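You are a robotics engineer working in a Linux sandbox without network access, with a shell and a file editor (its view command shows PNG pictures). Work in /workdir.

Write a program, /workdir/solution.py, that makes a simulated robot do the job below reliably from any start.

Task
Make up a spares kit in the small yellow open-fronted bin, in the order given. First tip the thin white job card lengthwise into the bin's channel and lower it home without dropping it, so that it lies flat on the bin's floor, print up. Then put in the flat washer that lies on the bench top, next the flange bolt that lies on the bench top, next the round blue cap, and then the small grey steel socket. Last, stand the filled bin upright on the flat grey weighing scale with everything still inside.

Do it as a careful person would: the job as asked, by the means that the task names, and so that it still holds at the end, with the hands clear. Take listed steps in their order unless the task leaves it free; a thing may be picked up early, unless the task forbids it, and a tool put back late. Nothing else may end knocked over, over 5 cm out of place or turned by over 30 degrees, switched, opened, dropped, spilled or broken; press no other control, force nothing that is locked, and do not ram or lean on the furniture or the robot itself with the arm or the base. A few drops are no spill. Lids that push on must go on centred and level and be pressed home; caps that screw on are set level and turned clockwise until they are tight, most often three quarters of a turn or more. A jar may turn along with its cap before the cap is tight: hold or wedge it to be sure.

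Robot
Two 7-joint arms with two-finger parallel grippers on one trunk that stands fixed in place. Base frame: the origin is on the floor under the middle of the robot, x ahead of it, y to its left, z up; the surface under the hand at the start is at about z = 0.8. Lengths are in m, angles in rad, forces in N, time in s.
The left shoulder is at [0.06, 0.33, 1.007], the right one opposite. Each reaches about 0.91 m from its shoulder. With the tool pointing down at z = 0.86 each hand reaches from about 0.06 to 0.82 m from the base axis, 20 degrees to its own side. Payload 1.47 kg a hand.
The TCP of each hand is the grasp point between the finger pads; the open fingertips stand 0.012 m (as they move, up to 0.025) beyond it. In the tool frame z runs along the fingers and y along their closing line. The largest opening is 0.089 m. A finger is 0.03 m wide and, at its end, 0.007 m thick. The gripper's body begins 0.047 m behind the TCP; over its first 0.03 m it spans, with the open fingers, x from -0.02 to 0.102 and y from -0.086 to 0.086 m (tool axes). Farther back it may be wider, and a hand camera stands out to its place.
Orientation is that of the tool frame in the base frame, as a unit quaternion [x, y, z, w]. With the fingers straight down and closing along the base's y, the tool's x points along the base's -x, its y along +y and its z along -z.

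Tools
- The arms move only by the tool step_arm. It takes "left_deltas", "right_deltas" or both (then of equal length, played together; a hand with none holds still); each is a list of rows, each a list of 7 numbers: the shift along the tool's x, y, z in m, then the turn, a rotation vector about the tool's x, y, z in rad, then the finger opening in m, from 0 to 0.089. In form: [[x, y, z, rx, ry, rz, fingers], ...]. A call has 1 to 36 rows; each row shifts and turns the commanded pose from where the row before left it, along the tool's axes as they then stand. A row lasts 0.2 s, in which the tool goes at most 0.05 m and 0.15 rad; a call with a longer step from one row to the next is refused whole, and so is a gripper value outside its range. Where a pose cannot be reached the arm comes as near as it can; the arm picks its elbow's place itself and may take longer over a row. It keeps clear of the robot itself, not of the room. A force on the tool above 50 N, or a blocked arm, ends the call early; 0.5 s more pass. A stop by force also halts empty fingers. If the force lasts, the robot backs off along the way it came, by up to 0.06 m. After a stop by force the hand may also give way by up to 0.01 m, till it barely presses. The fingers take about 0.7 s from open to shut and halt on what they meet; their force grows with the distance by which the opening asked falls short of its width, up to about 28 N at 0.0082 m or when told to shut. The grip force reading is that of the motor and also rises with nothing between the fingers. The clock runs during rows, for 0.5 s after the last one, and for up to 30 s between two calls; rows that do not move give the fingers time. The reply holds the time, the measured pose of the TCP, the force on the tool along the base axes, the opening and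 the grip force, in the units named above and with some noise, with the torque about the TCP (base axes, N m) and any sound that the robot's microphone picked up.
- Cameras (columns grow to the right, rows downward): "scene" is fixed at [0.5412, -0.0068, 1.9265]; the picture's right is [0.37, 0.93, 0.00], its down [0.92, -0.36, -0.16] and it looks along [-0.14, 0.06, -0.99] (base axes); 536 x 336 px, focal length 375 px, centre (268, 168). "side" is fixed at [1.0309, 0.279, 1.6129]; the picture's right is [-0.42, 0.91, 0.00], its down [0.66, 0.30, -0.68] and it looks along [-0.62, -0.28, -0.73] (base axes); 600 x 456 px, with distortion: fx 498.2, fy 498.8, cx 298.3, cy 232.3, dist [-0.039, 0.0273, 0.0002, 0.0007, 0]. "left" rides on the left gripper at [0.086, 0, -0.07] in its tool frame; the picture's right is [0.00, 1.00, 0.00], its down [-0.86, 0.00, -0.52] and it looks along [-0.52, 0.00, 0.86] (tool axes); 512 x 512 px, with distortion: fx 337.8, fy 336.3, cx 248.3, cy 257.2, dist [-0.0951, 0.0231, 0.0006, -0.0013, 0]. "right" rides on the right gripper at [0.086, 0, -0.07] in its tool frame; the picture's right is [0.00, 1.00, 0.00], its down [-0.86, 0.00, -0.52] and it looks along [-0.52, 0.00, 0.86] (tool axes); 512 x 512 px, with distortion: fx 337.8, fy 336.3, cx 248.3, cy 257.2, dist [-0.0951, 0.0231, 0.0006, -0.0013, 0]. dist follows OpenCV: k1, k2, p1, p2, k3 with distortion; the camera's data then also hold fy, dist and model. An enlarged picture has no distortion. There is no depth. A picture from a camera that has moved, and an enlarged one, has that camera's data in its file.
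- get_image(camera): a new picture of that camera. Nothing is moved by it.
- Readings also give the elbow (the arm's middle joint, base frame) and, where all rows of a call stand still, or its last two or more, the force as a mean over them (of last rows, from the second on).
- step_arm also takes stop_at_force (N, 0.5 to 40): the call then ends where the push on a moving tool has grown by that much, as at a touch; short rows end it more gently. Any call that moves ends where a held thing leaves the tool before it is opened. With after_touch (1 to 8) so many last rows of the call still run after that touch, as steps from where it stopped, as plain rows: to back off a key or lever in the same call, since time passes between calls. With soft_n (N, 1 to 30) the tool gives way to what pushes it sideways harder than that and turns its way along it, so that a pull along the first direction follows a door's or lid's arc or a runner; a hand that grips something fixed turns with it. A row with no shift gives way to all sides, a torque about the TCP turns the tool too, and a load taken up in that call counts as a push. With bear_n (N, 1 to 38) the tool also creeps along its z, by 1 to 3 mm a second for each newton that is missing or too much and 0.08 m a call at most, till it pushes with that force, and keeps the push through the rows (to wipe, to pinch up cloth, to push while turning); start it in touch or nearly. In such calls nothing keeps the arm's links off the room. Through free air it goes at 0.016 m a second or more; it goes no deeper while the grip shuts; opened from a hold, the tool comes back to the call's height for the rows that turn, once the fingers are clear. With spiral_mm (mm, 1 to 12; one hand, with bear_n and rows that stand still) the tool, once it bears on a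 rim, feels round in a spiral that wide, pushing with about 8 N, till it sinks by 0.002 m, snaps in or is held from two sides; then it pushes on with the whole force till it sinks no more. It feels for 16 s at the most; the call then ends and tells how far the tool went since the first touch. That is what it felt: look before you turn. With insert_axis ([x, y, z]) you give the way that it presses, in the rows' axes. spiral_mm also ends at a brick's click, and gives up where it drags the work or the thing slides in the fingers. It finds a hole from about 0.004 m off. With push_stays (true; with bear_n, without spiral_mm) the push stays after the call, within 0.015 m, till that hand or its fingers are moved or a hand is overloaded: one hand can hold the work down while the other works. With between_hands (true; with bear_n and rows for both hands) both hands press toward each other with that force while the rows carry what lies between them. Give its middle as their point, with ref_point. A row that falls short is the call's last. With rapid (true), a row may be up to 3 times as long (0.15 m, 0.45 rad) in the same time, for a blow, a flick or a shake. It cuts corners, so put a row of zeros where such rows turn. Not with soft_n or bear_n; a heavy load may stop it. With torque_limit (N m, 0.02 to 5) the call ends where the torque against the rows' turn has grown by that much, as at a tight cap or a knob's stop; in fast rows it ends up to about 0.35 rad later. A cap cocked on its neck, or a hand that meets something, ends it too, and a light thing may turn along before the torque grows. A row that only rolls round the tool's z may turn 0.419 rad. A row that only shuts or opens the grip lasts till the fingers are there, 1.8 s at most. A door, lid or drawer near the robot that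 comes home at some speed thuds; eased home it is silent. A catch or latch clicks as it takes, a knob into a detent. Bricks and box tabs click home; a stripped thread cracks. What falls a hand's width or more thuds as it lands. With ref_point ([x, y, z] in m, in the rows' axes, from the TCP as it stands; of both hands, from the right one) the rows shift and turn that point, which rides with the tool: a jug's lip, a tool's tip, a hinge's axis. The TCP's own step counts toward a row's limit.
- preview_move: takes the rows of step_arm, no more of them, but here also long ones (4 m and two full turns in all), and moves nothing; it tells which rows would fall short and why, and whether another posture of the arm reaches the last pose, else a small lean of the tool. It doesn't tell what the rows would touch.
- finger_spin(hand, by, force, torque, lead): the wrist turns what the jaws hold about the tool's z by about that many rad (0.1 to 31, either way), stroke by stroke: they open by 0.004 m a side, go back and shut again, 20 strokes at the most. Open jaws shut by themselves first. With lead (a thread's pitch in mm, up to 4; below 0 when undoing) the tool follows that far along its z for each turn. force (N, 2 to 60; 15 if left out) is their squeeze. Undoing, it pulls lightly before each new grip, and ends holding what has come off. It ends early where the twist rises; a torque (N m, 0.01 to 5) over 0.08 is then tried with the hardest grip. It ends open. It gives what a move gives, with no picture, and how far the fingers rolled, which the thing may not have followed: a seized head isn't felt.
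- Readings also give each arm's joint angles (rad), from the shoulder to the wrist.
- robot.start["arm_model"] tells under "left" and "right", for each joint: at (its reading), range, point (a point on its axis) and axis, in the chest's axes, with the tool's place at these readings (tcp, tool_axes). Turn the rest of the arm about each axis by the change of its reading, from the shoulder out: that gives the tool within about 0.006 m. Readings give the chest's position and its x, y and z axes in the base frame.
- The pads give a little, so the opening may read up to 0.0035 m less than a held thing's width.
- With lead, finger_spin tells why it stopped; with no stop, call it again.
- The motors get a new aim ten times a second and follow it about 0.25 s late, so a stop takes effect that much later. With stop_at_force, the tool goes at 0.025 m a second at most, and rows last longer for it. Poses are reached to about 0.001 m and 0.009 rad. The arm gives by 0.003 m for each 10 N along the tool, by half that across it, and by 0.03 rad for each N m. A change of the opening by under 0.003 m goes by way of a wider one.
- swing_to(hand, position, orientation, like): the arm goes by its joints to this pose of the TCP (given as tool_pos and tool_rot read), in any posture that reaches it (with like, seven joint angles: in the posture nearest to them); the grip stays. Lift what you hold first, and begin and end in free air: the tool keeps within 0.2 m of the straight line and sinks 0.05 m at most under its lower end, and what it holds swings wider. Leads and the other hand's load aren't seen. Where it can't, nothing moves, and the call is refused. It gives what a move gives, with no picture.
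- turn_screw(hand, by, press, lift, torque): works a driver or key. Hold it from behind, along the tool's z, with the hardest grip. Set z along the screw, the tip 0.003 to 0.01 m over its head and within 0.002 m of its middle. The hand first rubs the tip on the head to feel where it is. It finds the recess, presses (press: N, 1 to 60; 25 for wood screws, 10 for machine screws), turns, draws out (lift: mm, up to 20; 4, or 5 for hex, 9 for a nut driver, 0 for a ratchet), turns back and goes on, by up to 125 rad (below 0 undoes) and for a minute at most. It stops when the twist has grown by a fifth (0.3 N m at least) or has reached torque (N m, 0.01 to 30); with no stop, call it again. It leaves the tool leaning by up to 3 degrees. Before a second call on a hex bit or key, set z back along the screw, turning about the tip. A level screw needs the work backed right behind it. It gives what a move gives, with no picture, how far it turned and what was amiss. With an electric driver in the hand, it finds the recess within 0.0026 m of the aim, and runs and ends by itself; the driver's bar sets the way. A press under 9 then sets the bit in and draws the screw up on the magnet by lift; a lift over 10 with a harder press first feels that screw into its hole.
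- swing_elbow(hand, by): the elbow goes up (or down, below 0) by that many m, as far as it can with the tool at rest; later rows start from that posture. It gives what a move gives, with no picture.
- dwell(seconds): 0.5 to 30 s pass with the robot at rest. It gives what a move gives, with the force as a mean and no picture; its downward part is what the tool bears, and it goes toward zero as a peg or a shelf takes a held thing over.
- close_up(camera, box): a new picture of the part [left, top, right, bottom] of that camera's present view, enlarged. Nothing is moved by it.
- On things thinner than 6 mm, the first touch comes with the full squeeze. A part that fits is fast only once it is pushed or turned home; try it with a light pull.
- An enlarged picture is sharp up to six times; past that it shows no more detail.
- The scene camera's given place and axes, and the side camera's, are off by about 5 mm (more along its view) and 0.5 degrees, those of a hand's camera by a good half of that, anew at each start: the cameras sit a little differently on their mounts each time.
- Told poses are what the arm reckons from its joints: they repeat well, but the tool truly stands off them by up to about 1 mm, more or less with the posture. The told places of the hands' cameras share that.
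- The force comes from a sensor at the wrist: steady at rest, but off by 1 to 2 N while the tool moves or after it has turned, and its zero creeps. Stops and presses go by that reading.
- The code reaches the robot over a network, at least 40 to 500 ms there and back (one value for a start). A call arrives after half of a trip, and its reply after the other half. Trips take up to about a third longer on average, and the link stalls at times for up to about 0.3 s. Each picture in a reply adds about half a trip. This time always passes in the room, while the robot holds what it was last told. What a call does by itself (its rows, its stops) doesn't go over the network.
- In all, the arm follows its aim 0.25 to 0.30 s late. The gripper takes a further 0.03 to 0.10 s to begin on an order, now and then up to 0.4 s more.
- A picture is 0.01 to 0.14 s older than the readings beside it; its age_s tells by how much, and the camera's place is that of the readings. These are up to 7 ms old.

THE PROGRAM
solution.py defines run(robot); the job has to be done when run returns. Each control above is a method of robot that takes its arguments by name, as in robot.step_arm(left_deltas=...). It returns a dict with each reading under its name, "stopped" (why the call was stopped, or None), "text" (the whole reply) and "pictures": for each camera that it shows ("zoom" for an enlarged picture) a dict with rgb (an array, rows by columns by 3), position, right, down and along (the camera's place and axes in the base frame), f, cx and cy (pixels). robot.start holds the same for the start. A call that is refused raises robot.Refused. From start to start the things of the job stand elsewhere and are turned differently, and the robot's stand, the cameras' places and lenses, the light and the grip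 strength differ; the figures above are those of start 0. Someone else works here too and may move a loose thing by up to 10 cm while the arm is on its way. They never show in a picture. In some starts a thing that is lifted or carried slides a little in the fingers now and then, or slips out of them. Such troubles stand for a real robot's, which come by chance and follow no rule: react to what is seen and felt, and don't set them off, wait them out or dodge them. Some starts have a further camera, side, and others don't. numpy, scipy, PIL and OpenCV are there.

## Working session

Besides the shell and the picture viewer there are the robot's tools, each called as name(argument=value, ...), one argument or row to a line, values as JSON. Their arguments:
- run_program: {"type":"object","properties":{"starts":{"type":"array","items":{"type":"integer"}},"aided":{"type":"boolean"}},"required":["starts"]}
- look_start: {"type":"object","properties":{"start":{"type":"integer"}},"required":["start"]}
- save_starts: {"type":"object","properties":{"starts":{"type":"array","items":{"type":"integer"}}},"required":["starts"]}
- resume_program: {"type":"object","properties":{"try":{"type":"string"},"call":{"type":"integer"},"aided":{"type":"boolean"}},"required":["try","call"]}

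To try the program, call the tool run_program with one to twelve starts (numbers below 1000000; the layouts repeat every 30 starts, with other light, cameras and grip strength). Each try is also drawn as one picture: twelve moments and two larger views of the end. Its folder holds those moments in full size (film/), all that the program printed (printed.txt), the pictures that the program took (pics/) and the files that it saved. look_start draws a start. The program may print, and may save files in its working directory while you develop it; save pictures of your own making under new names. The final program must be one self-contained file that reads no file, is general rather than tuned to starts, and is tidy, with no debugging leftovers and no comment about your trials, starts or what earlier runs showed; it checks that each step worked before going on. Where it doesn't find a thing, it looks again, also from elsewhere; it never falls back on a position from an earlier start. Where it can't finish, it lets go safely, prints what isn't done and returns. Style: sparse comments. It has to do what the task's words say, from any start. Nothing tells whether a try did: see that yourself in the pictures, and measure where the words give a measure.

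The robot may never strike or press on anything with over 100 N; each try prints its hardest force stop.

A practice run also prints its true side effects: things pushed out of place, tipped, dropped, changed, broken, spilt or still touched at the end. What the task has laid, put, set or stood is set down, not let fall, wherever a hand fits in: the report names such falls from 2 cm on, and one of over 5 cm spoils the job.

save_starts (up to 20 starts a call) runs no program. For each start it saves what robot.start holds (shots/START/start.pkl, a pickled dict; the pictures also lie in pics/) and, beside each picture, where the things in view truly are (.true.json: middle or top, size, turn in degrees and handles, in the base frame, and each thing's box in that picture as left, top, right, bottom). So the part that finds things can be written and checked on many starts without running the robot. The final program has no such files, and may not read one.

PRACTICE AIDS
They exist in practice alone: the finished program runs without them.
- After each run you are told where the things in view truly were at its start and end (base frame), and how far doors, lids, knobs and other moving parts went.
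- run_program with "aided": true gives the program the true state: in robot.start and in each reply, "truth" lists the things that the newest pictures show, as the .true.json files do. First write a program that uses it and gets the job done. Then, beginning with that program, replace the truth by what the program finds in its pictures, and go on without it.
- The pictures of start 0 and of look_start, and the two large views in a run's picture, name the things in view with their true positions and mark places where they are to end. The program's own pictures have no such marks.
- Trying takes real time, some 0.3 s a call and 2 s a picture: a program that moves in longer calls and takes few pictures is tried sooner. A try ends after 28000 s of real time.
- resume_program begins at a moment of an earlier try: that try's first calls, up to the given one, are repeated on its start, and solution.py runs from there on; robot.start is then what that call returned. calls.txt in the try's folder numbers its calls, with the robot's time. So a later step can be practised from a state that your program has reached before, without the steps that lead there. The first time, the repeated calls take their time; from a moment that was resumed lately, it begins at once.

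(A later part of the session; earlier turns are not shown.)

```bash
cd /workdir && cat src/80_job.py
```

```text
# Camera places and directions from which each hand surveys its side of the bench.
SURVEY = {"right": [(0.47, 0.08, 1.22, -90), (0.45, -0.12, 1.24, -90), (0.42, -0.32, 1.24, -90),
                    (0.30, -0.2, 1.2, -20), (0.62, -0.1, 1.2, 180)],
          "left": [(0.45, 0.44, 1.22, 90), (0.66, 0.45, 1.2, 180), (0.64, 0.15, 1.2, 180),
                   (0.47, 0.22, 1.22, 90), (0.47, 0.0, 1.22, 90), (0.30, 0.25, 1.2, 20)]}


class Job:
    def __init__(self, robot):
        readings = dict(robot.start)
        self.arms = [Arm(robot, readings, hand) for hand in HANDS]
        self.active = self.bench = self.view = None
        self.doubted = np.zeros(2)
        self.waiting = ["card", *PARTS]

    def park(self, arm):
        pos, rot = np.array([0.25, arm.side * 0.62, 1.12]), tool_frame(arm.side * 2.4)
        if not arm.is_at(pos, rot):
            arm.rise(CLEAR + 0.08)
            arm.travel(pos, rot, 1.1)

    def use(self, arm):
        """Only one hand is over the bench at a time."""
        if arm is not self.active:
            self.park(self.arms[1 - self.arms.index(arm)])
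            self.active = arm
        return arm

    def survey(self, names, offset=0.0):
        views = []
        for arm in self.arms[::-1]:
            self.use(arm).rise()
            arm.grip(OPEN)
            for x, y, z, yaw in SURVEY[arm.hand]:
                rot = tool_frame(np.radians(yaw) + 6 * offset, 0.3)
                arm.travel(np.array([x, y + offset, z]) - rot @ CAMERA, rot, 1.05)
                views.append(arm.look())
        if self.bench is None:
            calibrate(views, find_edge(views))
            self.bench = Bench(views)
        self.bench.survey(views, names)

    def find_all(self):
        names = ["bin", "scale", *self.waiting]
        for offset in (0.0, 0.06, -0.06):
            self.survey(names, offset)
            missing = [name for name in names if name not in self.bench.poses]
            if not missing:
                return
        raise Failed("can't find the " + " or the ".join(missing))

    def look_at(self, name, distance, arms=None, unlike=()):
        """A picture of where a thing is thought to be, from the handiest side that differs from the views `unlike`."""
        pose, room = self.bench.poses[name], self.bench.room(without=[name])
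        point, rot = at(pose, 0.0), tool_frame(np.arange(16) * np.pi / 8, 0.2)
        pos = point - rot @ (CAMERA + np.array([-0.35, 0.0, 0.94]) * distance)
        pos[:, 2] = np.maximum(pos[:, 2], BENCH + 0.125)
        sight = room(np.linspace(point, pos + rot @ CAMERA, 20)[1:]).min(0)
        cost = hand_crowding(room, pos, rot, OPEN) + 5 * ramp(sight, 0.015, -0.005)
        for view in unlike:
            cost += 3 * ramp(rot[:, :, 1] @ view.axes[:, 0], -0.2, 1.0)
        arms = arms or self.arms
        costs = [cost + arm.joints.strain(pos, rot) + 1.5 * (arm is not self.active) + arm.twist(pos, rot) for arm in arms]
        a, i = np.unravel_index(np.argmin(costs), np.shape(costs))
        self.use(arms[a]).travel(pos[i], rot[i])
        self.view = arms[a].look()
        return self.view

    def locate(self, name, arms=None):
        """The thing's pose, once a new picture bears out the one before."""
        bench, views = self.bench, []
        distance = {"card": 0.27, "bin": 0.3, "scale": 0.36}.get(name, 0.21)
        for _ in range(6):
            if name not in bench.poses:
                self.find_all()
            last = bench.poses[name]
            views.append(self.look_at(name, distance, arms, views[-1:]))
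            if bench.spot(name, views[-1:], last, 0.006 if name in PARTS else 0.025):
                return bench.poses[name]
            if not bench.spot(name, views[-1:], last):
                for _ in range(2):
                    views.append(self.look_at(name, 0.36, arms, views[-1:]))
                if not bench.spot(name, views[-2:], last, 0.18):
                    self.let_go()
                    del bench.poses[name]
                    if arms:
                        raise Retry(f"the {name} is out of sight")
        raise Failed(f"can't tell where the {name} is")

    def attempt(self, step, *arguments):
        for _ in range(8):
            try:
                self.let_go()
                return step(*arguments)
            except Retry as trouble:
                reason = trouble
                print(f"Trying again: {trouble}.")
        raise Failed(reason)

    def let_go(self):
        """Put back what the hand holds, or note where it was lost, and lift the hand clear."""
        arm = self.active
        if arm is None:
            return
        load = arm.load
        if load and arm.read("grip_width") < load.width:
            self.bench.poses[load.name] = np.r_[load.outline.mean(0) @ arm.pose()[1][:2].T + arm.pose()[0][:2],
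                                                self.bench.poses[load.name][2]]
            arm.load = None
        elif load:
            pos, rot = load.origin
            arm.travel(pos + UP * 0.03, rot)
            arm.lower(pos - UP * 0.001, rot, 4.5, 0.002)
            arm.grip(min(arm.read("grip_width") + 0.016, OPEN), 2)
        arm.rise()

    def confirm(self, arm, name):
        """A last look on the way down; a place that was doubted and then found right isn't doubted again."""
        pose = self.bench.poses[name]
        if np.linalg.norm(pose[:2] - self.doubted) > 0.004 and not self.bench.still_there(name, arm.look()):
            self.doubted = pose[:2]
            raise Retry(f"the {name} isn't where it was")

    def descend(self, arm, name, pos, rot, opening, short=0.0):
        """Come down to a pose at a thing, ready to stop if something is in the way."""
        self.use(arm).rise(min(CLEAR, pos[2] + 0.1))
        if abs(arm.opening - opening) > 0.001:
            arm.grip(opening)
        above = pos + UP * max(BENCH + 0.125 - pos[2], 0.06)
        arm.travel(above, rot)
        self.confirm(arm, name)
        if arm.lower(pos + UP * short, rot) > 0.003:
            raise Retry("something is in the hand's way")

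    def slide(self, arm, path, rot, opening, force):
        """Press down at the first pose and keep pressing along the others."""
        self.descend(arm, "card", path[0], rot[0], opening, 0.004)
        arm.lower(path[0] - UP * 0.004, rot[0], 2.0, 0.001)
        sunk = arm.pose()[0][2] - path[0][2]
        rows = arm.rows([(p + UP * sunk, r) for p, r in zip(path[1:], rot[1:])], 1.0, 1.0)
        arm.send(arm.still(4) + rows, bear_n=force)
        arm.shift(UP * 0.02, 0.005)
        arm.rise(BENCH + 0.125)

    def drag_card(self, card, goal):
        by = (goal - card) * [1, 1, 0]
        by /= np.ceil(np.linalg.norm(by) / DRAG_STROKE)
        path = at(card, tip_reach(DRAG_OPENING)) + np.outer(np.linspace(-0.03, 0.97, int(np.linalg.norm(by) / 0.004) + 2), by)
        skews = np.arange(12) * np.pi / 6
        rots = tool_frame(np.arctan2(by[1], by[0]) + skews)
        ends = np.broadcast_to(path[[0, len(path) // 2, -1], None], (3, 12, 3))
        crowd = hand_crowding(self.bench.room(without=["card"]), ends, rots, DRAG_OPENING).max(0) + np.abs(np.sin(skews))
        costs = [arm.joints.path_strain(ends, rots) + crowd + (arm is not self.active) for arm in self.arms]
        a, i = np.unravel_index(np.argmin(costs), (2, 12))
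        self.slide(self.arms[a], path, [rots[i]] * len(path), DRAG_OPENING, 9)
        self.bench.poses["card"] = card + 0.92 * by

    def turn_card(self, card, end, angle):
        sense = np.sign(angle)
        cards = np.array([turned(card, end, a) for a in np.linspace(-0.045 * sense, angle, int(abs(angle) / 0.03) + 4)])
        room, options = self.bench.room(without=["card"]), []
        for arm, flip in itertools.product(self.arms, (0, 1)):
            pos, rot = fence_pose(cards, end, sense, flip)
            cost = arm.joints.path_strain(pos, rot) + hand_crowding(room, pos, rot, FENCE_OPENING).max()
            options.append((cost + (arm is not self.active), arm, pos, rot))
        _, arm, pos, rot = min(options, key=lambda o: o[0])
        self.slide(arm, pos, rot, FENCE_OPENING, 3)
        self.bench.poses["card"] = cards[-1]

    def card_to_edge(self):
        """Slide the card until its end stands out over the bench's edge; gives the hand that can take it."""
        for _ in range(20):
            card = self.locate("card")
            strains = [arm.joints.strain(*pinch_pose(card)) for arm in self.arms]
            if can_pinch(card, self.bench.edge) and min(strains) < 3:
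                return self.arms[np.argmin(strains)]
            kind, *move = CardPlanner(self.bench, self.arms).next_move(card)
            (self.drag_card if kind == "drag" else self.turn_card)(card, *move)
        raise Failed("the card won't come to the bench's edge")

    def carry_bin(self, goals, extra, height):
        """Carry the bin by a side wall to the best of these poses, keeping it as low as the way allows."""
        here, room = self.bench.poses["bin"], self.bench.room(without=["bin"])
        costs = carry_costs(room, self.arms, here, goals, height)
        arm, side, flip = way = min(costs, key=lambda k: (costs[k] + extra).min() + 0.5 * (k[0] is not self.active))
        goal = goals[(costs[way] + extra).argmin()]
        self.descend(arm, "bin", *wall_pose(here, side, flip, self.bench.floor(here)), 0.03)
        if not 0.002 < arm.grip(0.0, 2) < 0.008:
            arm.grip(0.03)
            raise Retry("the fingers missed the bin's wall")
        arm.take("bin", place(here, BIN_PIECES.reshape(-1, 3) * 1.05) + UP * self.bench.floor(here))
        grasp, frame = arm.pose()
        points = (place(here, plate(BIN_HALF + 0.005, 0.0)) - grasp) @ frame
        pos, rot = wall_pose(goal, side, flip, height)
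        for lift in (0.01, 0.022, 0.033, 0.045, 0.07, 0.11):
            route = arm.route(pos + UP * 0.01, rot, grasp[2] + lift)
            if lift > height + 0.008 and min(room(points @ r.T + p - UP * 0.004).min() for p, r in route[:-1]) > 0.006:
                break
        arm.shift(UP * lift, 0.006)
        arm.travel(pos + UP * (lift - height), rot, grasp[2] + lift)
        if height:
            self.confirm(arm, "scale")
        if arm.lower(pos + UP * 0.012, rot, 4.5, 0.004) or not arm.lower(pos - UP * 0.012, rot, 4.5, 0.002):
            raise Retry("the bin doesn't come down where it should")
        arm.grip(0.03, 2)
        self.bench.poses["bin"] = goal
        arm.rise(CLEAR + height)

    def make_way(self, need, now):
        """Leave the bin where it is if the step costs little there (`now`), else move it to where `need` is least."""
        bench = self.bench
        if now < 2.5:
            return False
        here, room = self.locate("bin"), bench.room(without=["bin"])
        steps = np.arange(-10, 11) * 0.03
        goals = here + np.array(list(itertools.product(steps, steps, wrap(np.arange(24) * np.pi / 12))))
        footprint = place(goals, plate(BIN_HALF + 0.005, 0.0))
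        cost = (crowding(room(footprint).min(1) - 0.006) + 20 * ramp(footprint[..., 0].min(1) - bench.edge, 0.02, 0.0)
                + 3 * np.linalg.norm((goals - here)[:, :2], axis=1) + 0.15 * np.abs(goals[:, 2] - here[2]))
        for name in {"scale", *self.waiting} - {"card"}:
            served = [arm.joints.stretch(goals) + arm.joints.stretch(bench.poses[name]) for arm in self.arms]
            cost += np.minimum(np.min(served, axis=0), 1.0)
            if name in PARTS:
                cost += 0.7 * ramp(np.linalg.norm(footprint[..., :2] - bench.poses[name][:2], axis=-1).min(1), 0.07, 0.02)
        keep = np.argsort(cost)[:1200]
        goals, left = goals[keep], need(goals[keep])
        cost = cost[keep] + np.where(left < now - 1.5, left, np.inf)
        keep = np.argsort(cost)[:150]
        goals, cost = goals[keep], cost[keep]
        if (cost + np.min(list(carry_costs(room, self.arms, here, goals, 0.0).values()), axis=0)).min() > now + 1:
            return False
        self.carry_bin(goals, cost, 0.0)
        self.locate("bin")
        return True

    def measure_grasp(self, arm, grasp):
        """The held card's place and axes in the tool frame, from a new picture."""
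        view, (pos, rot) = arm.look(past_load=False), arm.pose()

        def pieces(values):
            return (CARD_CORNERS @ (grasp[1] @ turn(values[3:])).T + grasp[0] + values[:3]) @ rot.T + pos

        values, share = fit_outline([view], paper, pieces, np.zeros(6), (40, 20, 10, 5, 3), 60)
        if share < 0.6:
            raise Retry("the card isn't held as it should be")
        return grasp[0] + values[:3], grasp[1] @ turn(values[3:])

    def lay_card(self):
        """Take the card by its end and lay it into the bin, the far end on the floor and the near end on the lip."""
        bench = self.bench
        arm = self.card_to_edge()
        room = bench.room(without=["bin", "card"])

        def need(bins):
            pos, rot = laying_pose(bins, CARD_GRASP)
            ramps = [ramp_cost(room, a, bins, roll) for a in self.arms for roll in (1, -1)]
            return arm.joints.strain(pos, rot) + hand_crowding(room, pos, rot, OPEN) + np.min(ramps, axis=0)

        if self.make_way(need, need(bench.poses["bin"])) and self.card_to_edge() is not arm:
            raise Retry("the card has moved")
        self.descend(arm, "card", *pinch_pose(bench.poses["card"]), OPEN)
        if abs(arm.grip(CARD_W - 0.01, 4) - CARD_W) > 0.004:
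            arm.grip(OPEN)
            raise Retry("the fingers missed the card")
        arm.take("card", place(bench.poses["card"], CARD_CORNERS[0] * 1.1))
        arm.shift(UP * 0.012, 0.004)
        pos, rot = arm.pose()
        arm.travel(np.array([bench.edge + 0.1, pos[1], CLEAR]), rot)
        grasp = self.measure_grasp(arm, CARD_GRASP)
        pos, rot = laying_pose(self.locate("bin", [arm]), grasp)
        arm.travel(pos + UP * 0.11, rot, CLEAR + 0.01)
        self.confirm(arm, "bin")
        pos, rot = laying_pose(bench.poses["bin"], self.measure_grasp(arm, grasp))
        arm.move([(pos + UP * 0.1, rot)])
        if arm.lower(pos, rot, 3.0, 0.003) > 0.006:
            raise Retry("something is in the card's way")
        arm.grip(OPEN, 2)
        arm.shift(rz(bench.poses["bin"][2]) @ [0.0, -0.025, 0.01], 0.007)
        arm.rise()

    def card_in_bin(self):
        """The y of the card's far end in the bin and the card's tilt, or None if it isn't there."""
        pose = self.locate("bin")
        view = self.view

        def pieces(values):
            x, foot, yaw, tilt = values
            axes = rz(np.pi / 2 + yaw) @ turn([0.0, tilt, 0.0])
            return place(pose, (CARD_CORNERS - [CARD_L / 2, 0, 0]) @ axes.T + [x, foot, BIN_FLOOR])

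        guesses = [(0, foot, 0, leaning_card(foot)) for foot in (CARD_FOOT - 0.02, CARD_FOOT, CARD_FOOT + 0.02)]
        fits = [fit_outline([view], paper, pieces, guess, (16, 8, 3), 5) for guess in guesses + [(0, 0.07, 0, 0)]]
        values, share = max(fits, key=lambda f: f[1])
        debug("card in bin", values, share)
        return (values[1], values[3]) if share > 0.6 else None

    def lower_card(self, foot, tilt):
        """Slip a fingertip under the card's raised end, push the card home and let the end down along the pad."""
        pose, room = self.bench.poses["bin"], self.bench.room(without=["bin", "card"])
        steps = ramp_steps(1000 * (BIN_BACK - foot + CARD_L * np.cos(tilt)), 1000 * CARD_L * np.sin(tilt))
        arm, roll = min(itertools.product(self.arms, (1, -1)),
                        key=lambda way: ramp_cost(room, way[0], pose, way[1], steps) + 0.5 * (way[0] is not self.active))
        path = [ramp_pose(pose, *step, roll) for step in steps]
        self.descend(arm, "bin", *path[0], RAMP_OPENING)
        arm.move(path[1:], 0.003, 0.04, stop_at_force=8.0)
        arm.shift(UP * 0.015, 0.003)
        arm.rise()

    def put_card(self):
        bench = self.bench
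        for _ in range(4):
            state = None if "card" in bench.poses else self.card_in_bin()
            if state is None:
                if "card" not in bench.poses:
                    self.find_all()
                self.lay_card()
                del bench.poses["card"]
            elif state[1] > 0.06:
                self.lower_card(*state)
            else:
                return self.waiting.remove("card")
        raise Failed("the card doesn't lie flat in the bin")

    def pick_up(self, arm, name, pos, rot):
        grip = GRIPS[name]
        low = grip.tips < 0.003
        self.descend(arm, name, pos, rot, grip.width + 0.015, 0.004 * low)
        if low:
            arm.lower(pos - UP * 0.006, rot, 2.0, 0.001)
        if name == "washer":
            arm.nip(grip.width + 0.001)
        else:
            arm.shift(UP * grip.tips * low)
            arm.grip(grip.width - 0.009, 3)
        debug(name, "held", float(arm.read("grip_width")))
        if not arm.holds() or not -0.004 < arm.read("grip_width") - grip.width < (0.011 if name == "bolt" else 0.004):
            arm.grip(grip.width + 0.015)
            raise Retry(f"the fingers missed the {name}")
        arm.take(name, place(self.bench.poses[name], np.vstack([rectangle(grip.half, z) for z in (0, SHAPES[name][1])])))
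        arm.shift(UP * 0.01, 0.004)

    def set_down(self, arm, pos, rot):
        """Lower the held part until it touches, and leave it there."""
        if not arm.lower(pos - UP * 0.012, rot, 2.0, 0.0015):
            raise Retry(f"nothing is under the {arm.load.name}")
        debug(arm.load.name, "set at", arm.pose()[0][2] - pos[2])
        arm.shift(UP * 0.0007)
        arm.grip(arm.read("grip_width") + 0.008, 2)
        arm.shift(UP * 0.02, 0.006)
        arm.rise(BENCH + 0.125)

    def fetch(self, name):
        """Take a part that is awkward to reach with the tool leaning, and stand it somewhere handier."""
        bench, pose = self.bench, self.bench.poses[name]
        room, options = bench.room(without=[name]), []
        for arm, lean in itertools.product(self.arms, (-0.6, -0.4, -0.2, 0.0, 0.2, 0.4, 0.6)):
            pos, rot = pick_poses(name, pose, lean)
            cost = arm.joints.strain(pos, rot) + hand_crowding(room, pos, rot, GRIPS[name].width + 0.015) + 3 * abs(lean)
            options.append((cost.min(), arm, pos[cost.argmin()], rot[cost.argmin()]))
        cost, arm, pos, rot = min(options, key=lambda o: o[0])
        if cost > 50:
            raise Failed(f"the {name} is out of reach")
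        shifts = np.array([(x, y, 0.0) for x in np.arange(-12, 13) * 0.02 for y in np.arange(-12, 13) * 0.02])
        spots = at(pose + shifts, 0.0)
        cost = (arm.joints.strain(pos + shifts, rot) + hand_crowding(room, pos + shifts, rot, OPEN)
                + arm.joints.stretch(spots + 0.05 * unit(spots - arm.joints.points[0])) + 3 * crowding(room(spots) - 0.035)
                + 20 * ramp(spots[:, 0] - bench.edge, 0.08, 0.04) + 3 * np.linalg.norm(shifts, axis=1))
        shift = shifts[cost.argmin()]
        self.pick_up(arm, name, pos, rot)
        arm.travel(pos + shift + UP * 0.015, rot)
        self.set_down(arm, pos + shift, rot)
        bench.poses[name] = pose + shift

    def pick_costs(self, name, room, bins):
        """Per hand: the cost of each grasp, and of each way round in the bin."""
        pos, rot = pick_poses(name, self.bench.poses[name])
        crowd = hand_crowding(room, pos, rot, GRIPS[name].width + 0.015)
        return {arm: (arm.joints.strain(pos, rot) + crowd,
                      np.array([arm.joints.strain(*drop_pose(name, bins, flip)) for flip in (0, 1)])) for arm in self.arms}

    def put_part(self, name):
        bench = self.bench

        def least(room, bins):
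            return np.min([pick.min() + drop.min(0) for pick, drop in self.pick_costs(name, room, bins).values()], axis=0)

        def need(bins):
            gap = np.array([bench.distance("bin", bench.poses[name], pose) for pose in bins])
            return least(bench.room(without=[name, "bin"]), bins) + 5 * ramp(gap, 0.075, 0.03)

        pos, rot = pick_poses(name, self.locate(name))
        if min(arm.joints.strain(pos, rot).min() for arm in self.arms) > 4:
            self.fetch(name)
            self.locate(name)
        if self.make_way(need, least(bench.room(without=[name]), bench.poses["bin"])):
            self.locate(name)
        pos, rot = pick_poses(name, bench.poses[name])
        options = []
        for arm, (pick, drop) in self.pick_costs(name, bench.room(without=[name]), bench.poses["bin"]).items():
            cost = pick + (drop if name == "bolt" else drop.min()) + (arm is not self.active) + arm.twist(pos, rot)
            i = cost.argmin()
            options.append((cost[i], arm, i, i if name == "bolt" else drop.argmin()))
        cost, arm, i, flip = min(options, key=lambda o: o[0])
        if cost > 100:
            raise Retry(f"no hand reaches both the {name} and the bin")
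        self.pick_up(arm, name, pos[i], rot[i])
        pos, rot = drop_pose(name, self.locate("bin", [arm]), flip)
        self.descend(arm, "bin", pos, rot, arm.opening, 0.012)
        self.set_down(arm, pos, rot)
        del bench.poses[name]
        self.locate("bin")
        self.waiting.remove(name)

    def weigh(self):
        bench = self.bench
        scale = bench.poses["scale"] if bench.floor(bench.poses["bin"]) else self.locate("scale")
        # Turned like this, the bin keeps off the tare button, whichever end that is at.
        goals = scale + np.outer(np.radians([-13, 167, 90, 270]), UP)
        extra = np.array([0.0, 0.0, 3.0, 3.0])
        room = bench.room(without=["bin"])

        def need(bins):
            return np.min([arm.joints.strain(*wall_pose(bins, *grip)) + (arm.joints.strain(*wall_pose(goals, *grip, SCALE_TOP)) + extra).min()
                           for arm in self.arms for grip in WALL_GRIPS], axis=0)

        self.make_way(need, need(bench.poses["bin"]))
        self.locate("bin")
        self.carry_bin(goals, extra + 0.1 * np.abs(wrap(goals[:, 2] - bench.poses["bin"][2])), SCALE_TOP)
        if bench.distance("scale", place(self.locate("bin"), rectangle(BIN_HALF))).max() > 0:
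            raise Retry("the bin doesn't stand squarely on the scale")
        self.park(self.active)


def run(robot):
    job = Job(robot)
    steps = [("the card", job.put_card), *((f"the {name}", job.put_part, name) for name in PARTS), ("weighing the bin", job.weigh)]
    try:
        job.attempt(job.find_all)
        while steps:
            job.attempt(*steps[0][1:])
            steps.pop(0)
    except (Failed, robot.Refused) as trouble:
        print(f"Stopped: {trouble}. Not done: " + ", ".join(step[0] for step in steps) + ".")
        job.let_go()
```

```bash
cd /workdir && cat src/40_view.py src/50_find.py
```

```text
class Grid:
    """A patch of the bench as an array: rows along x, columns along y."""

    def __init__(self, low, high, cell):
        self.low, self.cell = np.array(low, float), cell
        self.shape = tuple(np.ceil((np.array(high) - self.low) / cell).astype(int))

    def xy(self, index):
        return self.low + self.cell * np.asarray(index, float)

    def index(self, xy):
        return (np.asarray(xy)[..., :2] - self.low) / self.cell

    def centres(self):
        return self.xy(np.moveaxis(np.indices(self.shape), 0, -1))

    def lookup(self, values, xy):
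        i = np.clip(np.rint(self.index(xy)).astype(int), 0, np.array(self.shape) - 1)
        return values[i[..., 0], i[..., 1]]


def blur(image, sigma):
    return cv2.GaussianBlur(np.asarray(image, np.float32), (0, 0), sigma)


def disc(radius):
    return cv2.getStructuringElement(cv2.MORPH_ELLIPSE, (2 * radius + 1,) * 2)


class View:
    """An undistorted picture from a hand's camera."""
    SIZE = 600

    def __init__(self, picture, mount, hidden):
        self.mount = mount
        self.origin = np.array(picture["position"], float)
        self.axes = Rotation.from_matrix(np.array([picture[k] for k in ("right", "down", "along")]).T).as_matrix()
        f, size = picture["f"], (self.SIZE,) * 2
        lens = np.array([[f, 0, picture["cx"]], [0, picture.get("fy", f), picture["cy"]], [0, 0, 1]])
        self.lens = np.array([[f, 0, self.SIZE / 2], [0, f, self.SIZE / 2], [0, 0, 1]])
        u, v = cv2.initUndistortRectifyMap(lens, np.array(picture.get("dist", [0.0] * 5), float), None,
                                           self.lens, size, cv2.CV_32FC1)
        rows, columns = picture["rgb"].shape[:2]
        rgb = cv2.remap(np.ascontiguousarray(picture["rgb"]), u, v, cv2.INTER_CUBIC, borderMode=cv2.BORDER_REPLICATE)
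        self.log = np.log(rgb.astype(np.float32) + 12)
        valid = ((u > 1) & (u < columns - 2) & (v > 1) & (v < 0.9 * rows))
        self.valid = valid * (1 - self.cover(hidden))
        self.tint = self.log - self.bench_colour()

    def bench_colour(self):
        """The commonest colour that is neither black nor strongly coloured."""
        colours = blur(self.log, 2)[::6, ::6][self.valid[::6, ::6] > 0]
        red, green, blue = colours.T
        dull = colours[(np.ptp(colours, axis=1) < 0.45) & (green > 3.9) & (green > red - 0.02) & (green < 5.25)]
        return np.median(dull if len(dull) > 100 else colours, axis=0)

    def foreign(self):
        """How unlike the bare bench each pixel is, from 0 to 1."""
        tint = blur(self.tint, 1)
        light = tint.mean(2)
        colour = np.linalg.norm(tint - light[..., None], axis=2)
        return np.max([ramp(colour, 0.12, 0.22), ramp(light, 0.25, 0.45), ramp(-light, 0.45, 0.75)], axis=0)

    def matrix(self):
        axes = self.axes @ turn(self.mount[3:])
        return self.lens @ axes.T @ np.c_[np.eye(3), -self.position()]

    def position(self):
        return self.origin + self.axes @ self.mount[:3]

    def project(self, points):
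        m = self.matrix()
        p = points @ m[:, :3].T + m[:, 3]
        return p[..., :2] / np.maximum(p[..., 2:], 1e-3)

    def cover(self, pieces):
        """The pixels that these convex pieces fill."""
        mask = np.zeros((self.SIZE,) * 2, np.float32)
        for pixels in map(self.project, pieces):
            cv2.fillConvexPoly(mask, cv2.convexHull(np.clip(np.rint(pixels), -9999, 9999).astype(np.int32)), 1.0)
        return mask

    def on_plane(self, pixels, height):
        rays = np.insert(pixels, 2, 1.0, axis=-1) @ np.linalg.inv(self.matrix()[:, :3]).T
        eye = self.position()
        return eye + rays * (BENCH + height - eye[2]) / rays[..., 2:]

    def top(self, image, grid, height=0.0):
        """The image as it lies on the level plane at this height."""
        plane = [[0, grid.cell, grid.low[0]], [grid.cell, 0, grid.low[1]], [0, 0, BENCH + height], [0, 0, 1]]
        return cv2.warpPerspective(image, self.matrix() @ plane, grid.shape[::-1],
                                   flags=cv2.INTER_LINEAR | cv2.WARP_INVERSE_MAP)


def finger_outlines(opening):
    """Generous corner points of both fingers in the tool frame."""
    tip = tip_reach(opening)
    section = [(-0.004, tip + 0.005), (0.012, tip + 0.005), (0.021, tip - 0.012), (0.052, -0.035), (-0.006, -0.035)]
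    return np.array([[(x, side * (opening / 2 + y), z) for x in (-0.02, 0.02) for y, z in section] for side in (-1, 1)])


def calibrate(views, edge):
    """Correct the cameras' mounts until the bench's texture agrees between the pictures."""
    grid = Grid((edge + 0.01, -0.65), (edge + 0.55, 0.75), 0.00125)
    mounts = list({id(v.mount): v.mount for v in views}.values())
    textures = []
    for view in views:
        bare = view.valid * (1 - cv2.dilate(cv2.morphologyEx(view.foreign(), cv2.MORPH_OPEN, disc(2)), disc(5)))
        light = view.tint.mean(2)
        detail = blur(light, 1.2) - blur(light * bare, 8) / (blur(bare, 8) + 1e-3)
        textures.append((np.clip(detail, -0.08, 0.08) * bare, bare))
    for reach in (14, 5):
        tops = [[v.top(image, grid) for image in pair] for v, pair in zip(views, textures)]
        links = []
        for a, b in itertools.combinations(range(len(views)), 2):
            cells = matching_patches(tops[a], tops[b], reach)
            if len(cells):
                pixels = [views[i].project(np.insert(grid.xy(c), 2, BENCH, axis=1)) for i, c in zip((a, b), cells)]
                links.append((views[a], views[b], *pixels))

        def gaps(values):
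            for mount, part in zip(mounts, values.reshape(-1, 6)):
                mount[:] = part
            apart = [(a.on_plane(p, 0) - b.on_plane(q, 0))[:, :2].ravel() for a, b, p, q in links]
            return np.concatenate(apart + [0.03 * values])

        gaps(least_squares(gaps, np.concatenate(mounts), loss="cauchy", f_scale=0.0001 * reach, x_scale=0.01).x)


def matching_patches(first, second, reach, half=24):
    """Cells of the first top view, and where the same texture lies in the second."""
    both = cv2.blur(first[1] * second[1], (2 * half + 1,) * 2)
    found, wide = [], half + reach
    for i, j in np.argwhere(both[wide:-wide:2 * half, wide:-wide:2 * half] > 0.8) * 2 * half + wide:
        score = cv2.matchTemplate(second[0][i - wide:i + wide + 1, j - wide:j + wide + 1],
                                  first[0][i - half:i + half + 1, j - half:j + half + 1], cv2.TM_CCOEFF_NORMED)
        peak = np.unravel_index(score.argmax(), score.shape)
        if score.max() > 0.45 and 0 < min(peak) and max(peak) < 2 * reach:
            found.append([(i, j), np.array([i, j]) + summit(score, peak) - reach])
    return np.array(found, float).transpose(1, 0, 2) if found else []


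def summit(score, peak):
    """The place of a peak between the cells."""
    fine = np.array(peak, float)
    for axis, step in enumerate(np.eye(score.ndim, dtype=int)):
        if 0 < peak[axis] < score.shape[axis] - 1:
            before, middle, after = (score[tuple(peak + k * step)] for k in (-1, 0, 1))
            fine[axis] += np.clip(0.5 * (after - before) / (2 * middle - before - after + 1e-9), -1, 1)
    return fine


def whiteness(view):
    return ramp(view.tint.min(2), 0.2, 0.45)


def yellowness(view):
    red, green, blue = np.moveaxis(np.exp(view.tint), 2, 0)
    return ramp((red - blue) / (red + 0.5), 0.1, 0.7)


def blueness(view):
    return ramp(view.tint[..., 2] - view.tint[..., 0], 0.25, 0.65)


def mosaic(views, feature, grid, height):
    """The mean of a feature over all views of each cell."""
    total = sum(v.top(feature(v) * v.valid, grid, height) for v in views)
    return total / np.maximum(sum(v.top(v.valid, grid, height) for v in views), 0.5)


def edge_field(views, grid, height):
    """Edges on a level plane, as vectors of twice their angle, so that their sign doesn't count."""
    total, weight = np.zeros((*grid.shape, 2), np.float32), np.zeros(grid.shape, np.float32)
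    for view in views:
        seen = cv2.erode(view.top(view.valid, grid, height), disc(2))
        if seen.any():
            top = view.top(blur(view.tint, 0.8), grid, height)
            gx, gy = (cv2.Sobel(top, cv2.CV_32F, 1 - i, i, scale=0.000125 / grid.cell) for i in (1, 0))
            field = np.stack([(gx * gx - gy * gy).mean(2), 2 * (gx * gy).mean(2)], 2)
            total += field * (seen / ((gx * gx + gy * gy).mean(2) + 0.02 ** 2))[..., None]
            weight += seen
    return total / np.maximum(weight, 0.5)[..., None]


def box_distance(xy, half, corner=0.0):
    out = np.abs(xy) - np.array(half) + corner
    return np.linalg.norm(np.maximum(out, 0), axis=-1) + np.minimum(out.max(-1), 0) - corner


def stencil(shape, yaw, grid, reach):
    """The signed distance to a shape's outline, on cells around its middle."""
    steps = np.arange(-int(reach / grid.cell), int(reach / grid.cell) + 1) * grid.cell
    return shape(np.stack(np.meshgrid(steps, steps, indexing="ij"), -1) @ rz(yaw)[:2, :2])


def correlate(image, kernel):
    return cv2.filter2D(image, -1, kernel.astype(np.float32), borderType=cv2.BORDER_CONSTANT)


def area_score(image, distance, rim):
    inside, around = distance < 0, (distance > 0.001) & (distance < rim)
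    return correlate(image, inside / inside.sum() - around / around.sum())


def edge_score(field, distance, grid):
    gx, gy = np.gradient(distance / grid.cell)
    line = np.exp(-(distance / grid.cell) ** 2)
    line /= line.sum()
    return correlate(field[..., 0], line * (gx * gx - gy * gy)) + correlate(field[..., 1], line * 2 * gx * gy)


def best_match(score_at, yaws, grid, allowed):
    """The pose (x, y, yaw) that ranks highest, with the cells weighted by `allowed`, and its score."""
    matches = []
    for yaw in yaws:
        score = score_at(yaw)
        rank = np.where(allowed > 0, score * allowed, -1)
        peak = np.unravel_index(rank.argmax(), score.shape)
        matches.append((rank[peak], np.r_[grid.xy(summit(score, peak)), yaw], min(score[peak], 4 * rank[peak])))
    return max(matches, key=lambda m: m[0])[1:]


def fit_outline(views, feature, pieces, values, reaches=(12, 6, 3), hold=0.0):
    """Move a shape of convex pieces until its outline lies where the feature falls off.

    Gives the shape's new values and the share of its visible outline that was found."""
    images = [blur(feature(v), 0.7) for v in views]
    first = values = np.array(values, float)
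    share = 0.0
    for reach in reaches:
        marks, count = [], 0
        for view, image in zip(views, images):
            start, end, points, found = outline_marks(view, image, pieces(values), reach)
            marks.append((view, start[found], end[found], points[found]))
            count += len(found)
        if sum(len(m[1]) for m in marks) < 12:
            return values, 0.0

        def gaps(trial):
            out, corners = [], pieces(trial).reshape(-1, 3)
            for view, start, end, points in marks:
                pixels = view.project(corners)
                along, off = unit(pixels[end] - pixels[start]), points - pixels[start]
                out.append(along[:, 0] * off[:, 1] - along[:, 1] * off[:, 0])
            return np.concatenate(out + [hold * (trial - first)])

        values = least_squares(gaps, values, loss="cauchy", f_scale=reach / 4, x_scale=0.01).x
        share = np.count_nonzero(np.abs(gaps(values)[:-len(values)]) < 1.5) / count
    return values, share


def outline_marks(view, image, pieces, reach):
    """Along the visible outline: the corners of each point's side, the nearby edge, and whether there is one."""
    pixels = view.project(pieces).reshape(-1, 2)
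    sides = []
    for piece in np.arange(len(pixels)).reshape(len(pieces), -1):
        hull = piece[cv2.convexHull(pixels[piece].astype(np.float32), returnPoints=False).ravel()]
        for a, b in zip(hull, np.roll(hull, -1)):
            count = int(min(np.linalg.norm(pixels[b] - pixels[a]) / 5, 150))
            sides += [(a, b, (i + 0.5) / count) for i in range(count)]
    start, end, part = np.array(sides).reshape(-1, 3).T
    start, end = start.astype(int), end.astype(int)
    outward = unit(pixels[end] - pixels[start])[:, ::-1] * [1, -1]
    points = pixels[start] + part[:, None] * (pixels[end] - pixels[start])
    steps = np.arange(-reach - 1.5, reach + 2, 0.5)
    probes = (points[:, None] + steps[:, None] * outward[:, None]).T[::-1]
    seen = ndimage.map_coordinates(view.valid, probes, order=0).min(0, initial=1) > 0
    seen &= ndimage.map_coordinates(view.cover(pieces), (points + 2 * outward).T[::-1], order=0) == 0
    profile = ndimage.map_coordinates(image, probes[..., seen], order=1)
    fall = (profile[:-6] - profile[6:]) * (1 - 0.3 * np.abs(steps[3:-3, None]) / reach)
    weight = np.maximum(fall - 0.7 * fall.max(0), 0) * (np.abs(np.arange(len(fall))[:, None] - fall.argmax(0)) < 5)
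    offset = steps[3:-3] @ weight / (weight.sum(0) + 1e-9)
    return start[seen], end[seen], points[seen] + offset[:, None] * outward[seen], fall.max(0) > 0.15


def find_edge(views):
    """The x of the bench's front edge."""
    grid = Grid((0.1, -0.35), (0.7, 0.6), 0.001)

    def bench_side(view):
        return np.maximum(view.foreign(), ramp(view.tint[..., 0] - view.tint[..., 1], 0.05, 0.12))

    share = np.median(mosaic([v for v in views if v.position()[0] > 0.4], bench_side, grid, 0.0), axis=1)
    fall = np.convolve(share, np.r_[-np.ones(20), 0, np.ones(20)] / 20, "same")
    fall[:21] = fall[-21:] = 0
    if fall.max() < 0.4:
        raise Failed("the bench's edge can't be seen")
    return float(grid.xy(fall.argmax())[0])


def rectangle(half, height=0.0):
    return np.array([(x * half[0], y * half[1], height) for x, y in ((-1, -1), (1, -1), (1, 1), (-1, 1))])


def prism(profile, left, right):
    """A side profile of the bin, drawn out from x = left to right."""
    return [(x, y, z) for x in (left, right) for y, z in profile]


CARD_CORNERS = rectangle((CARD_L / 2, CARD_W / 2))[None]
BIN_PROFILE = [(0.0848, 0.074), (-0.064, 0.074), (-0.083, 0.036), (-0.074, 0.003), (0.0795, 0.003)]
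BIN_PIECES = np.array([
    prism(BIN_PROFILE, -0.0532, -0.045), prism(BIN_PROFILE, 0.045, 0.0532),
    prism([(0.0848, 0.074), (0.0, 0.06), (-0.083, 0.035), (-0.074, 0.003), (0.0795, 0.003)], -0.051, 0.051)])
BIN_PIECES[..., 0] = np.clip(BIN_PIECES[..., 0], *np.outer([-1, 1], 0.051 + BIN_PIECES[..., 2] * 0.03).reshape(2, 3, -1))


def paper(view):
    return np.exp(view.tint[..., 2])


def card_shape(xy):
    return box_distance(xy, (CARD_L / 2, CARD_W / 2))


def bin_shape(xy):
    return box_distance(xy, BIN_HALF + 0.005)


def scale_shape(xy):
    return box_distance(xy, SCALE_HALF - 0.001, 0.018)


def bolt_shape(xy):
    """A bolt along x, its head towards +x."""
    return np.minimum(box_distance(xy, (0.0245, 0.005)), box_distance(xy - [0.018, 0], (0.0065, 0.0095), 0.004))


def round_shape(radius):
    return lambda xy: np.linalg.norm(xy, axis=-1) - radius


SHAPES = {"card": (card_shape, 0.001), "bin": (bin_shape, BIN_RIM), "scale": (scale_shape, 0.021),
          "washer": (round_shape(0.014), 0.002), "bolt": (bolt_shape, 0.019),
          "cap": (round_shape(0.014), 0.016), "socket": (round_shape(0.0095), 0.028)}
RINGS = {"washer": (0.0135, 0.0053), "socket": (0.0093, 0.0066)}


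def fit_card(views, pose):
    return fit_outline(views, paper, lambda p: place(p, CARD_CORNERS), pose, (10, 5, 3))


def find_card(views, grid, allowed, edge):
    known = mosaic(views, lambda view: 1.0, grid, 0.0) * (grid.centres()[..., 0] > edge + 0.003)
    image = mosaic(views, whiteness, grid, 0.0) * known

    def score_at(yaw):
        distance = stencil(card_shape, yaw, grid, 0.09)
        inside, around = (correlate(image, part) / np.maximum(correlate(known, part), 0.5 * part.sum())
                          for part in (distance < 0, (distance > 0.001) & (distance < 0.012)))
        return inside - around

    pose, score = best_match(score_at, np.radians(np.arange(-90, 90, 4)), grid, allowed)
    pose, share = fit_card(views, pose)
    return pose, score * ramp(share, 0.3, 0.6)


def fit_bin(views, pose, height=0.0, reaches=(20, 12, 6, 3)):
    return fit_outline(views, yellowness, lambda p: place(p, BIN_PIECES + height * UP), pose, reaches)


def find_bin(views, grid, allowed, last, height):
    image = np.uint8(mosaic(views, yellowness, grid, height + 0.055) > 0.5)
    for outline in cv2.findContours(cv2.morphologyEx(image, cv2.MORPH_OPEN, disc(1)), cv2.RETR_LIST, cv2.CHAIN_APPROX_SIMPLE)[0]:
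        cv2.fillConvexPoly(image, cv2.convexHull(outline), 1)
    pose, score = best_match(lambda yaw: area_score(np.float32(image), stencil(bin_shape, yaw, grid, 0.125), 0.02),
                             np.radians(np.arange(0, 180, 6)), grid, allowed)
    guesses = [pose, pose + [0, 0, np.pi]]
    if last is not None and np.linalg.norm((last - pose)[:2]) < 0.025:
        guesses.append(last)
    fits = [fit_bin(views, guess, height) for guess in guesses]
    pose, share = max(fits, key=lambda f: f[1] + (0 if last is None else 0.1 * np.cos(f[0][2] - last[2])))
    return pose, share * ramp(score, 0.1, 0.3)


def find_scale(views, grid, allowed):
    field = edge_field(views, grid, SCALE_TOP)
    return best_match(lambda yaw: edge_score(field, stencil(scale_shape, yaw, grid, 0.145), grid),
                      np.radians(np.arange(0, 180, 2)), grid, allowed)


def visible_scale(view, pose):
    """How well the part of the scale's outline that is in the picture matches."""
    grid = Grid(pose[:2] - 0.15, pose[:2] + 0.15, 0.002)
    distance = stencil(scale_shape, pose[2], grid, 0.145)
    seen = cv2.erode(view.top(view.valid, grid, SCALE_TOP), disc(2))
    share = correlate(seen, (np.abs(distance) < 0.002) / np.count_nonzero(np.abs(distance) < 0.002))
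    score = edge_score(edge_field([view], grid, SCALE_TOP), distance, grid) / np.maximum(share, 0.1)
    return score[np.linalg.norm(grid.centres() - pose[:2], axis=-1) < 0.008].max()


def find_round(name, views, grid, allowed, floor):
    if name == "cap":
        score = area_score(mosaic(views, blueness, grid, floor + 0.011), stencil(round_shape(0.0145), 0, grid, 0.026), 0.01)
    else:
        field = edge_field(views, grid, floor + SHAPES[name][1])
        rim, hole = (edge_score(field, stencil(round_shape(r), 0, grid, 0.018), grid) for r in RINGS[name])
        score = 0.65 * rim + 0.35 * hole
    return best_match(lambda yaw: score, [0.0], grid, allowed)


def glitter(view):
    light = blur(view.tint.mean(2), 0.6)
    return np.clip(7 * blur(np.abs(light - blur(light, 2.5)), 1), 0, 1)


def shine(view):
    light = view.tint.mean(2)
    return ramp(blur(light, 1) - blur(light, 6), 0.0, 0.15)


def find_bolt(views, grid, allowed, floor):
    """A patch of fine detail of the bolt's shape, with a bright ridge along it and calm beyond its ends."""
    detail, ridge = mosaic(views, glitter, grid, floor + 0.008), mosaic(views, shine, grid, floor + 0.009)

    def score_at(yaw):
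        def part(centre, half):
            return stencil(lambda xy: box_distance(xy - centre, half), yaw, grid, 0.042)

        def mean(image, distance):
            return correlate(image, (distance < 0) / np.count_nonzero(distance < 0))

        beyond = np.maximum(*(mean(detail, part((x, 0), (0.003, 0.012))) for x in (-0.034, 0.034)))
        core = part((-0.006, 0), (0.018, 0.003))
        return (area_score(detail, stencil(bolt_shape, yaw, grid, 0.042) - 0.0015, 0.008)
                + 0.5 * area_score(ridge, core, 0.005) - 0.5 * beyond)

    pose, _ = best_match(score_at, np.radians(np.arange(0, 360, 15)), grid, allowed)
    close = np.linalg.norm(grid.centres() - pose[:2], axis=-1) < 0.01
    return best_match(score_at, pose[2] + np.radians(np.arange(-10, 11, 2.5)), grid, allowed * close)


def clutter_heights(views, grid):
    """How high things may stand on each cell, given where the pictures show bare bench."""
    bare = [v.valid * (cv2.morphologyEx(v.foreign(), cv2.MORPH_CLOSE, disc(3)) < 0.4) for v in views]
    solid, heights = np.ones(grid.shape, bool), np.zeros(grid.shape, np.float32)
    for level in np.arange(0.004, 0.2, 0.01):
        solid &= np.max([v.top(b, grid, level) for v, b in zip(views, bare)], axis=0) < 0.7
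        heights[solid] = level + 0.008
    return heights
```

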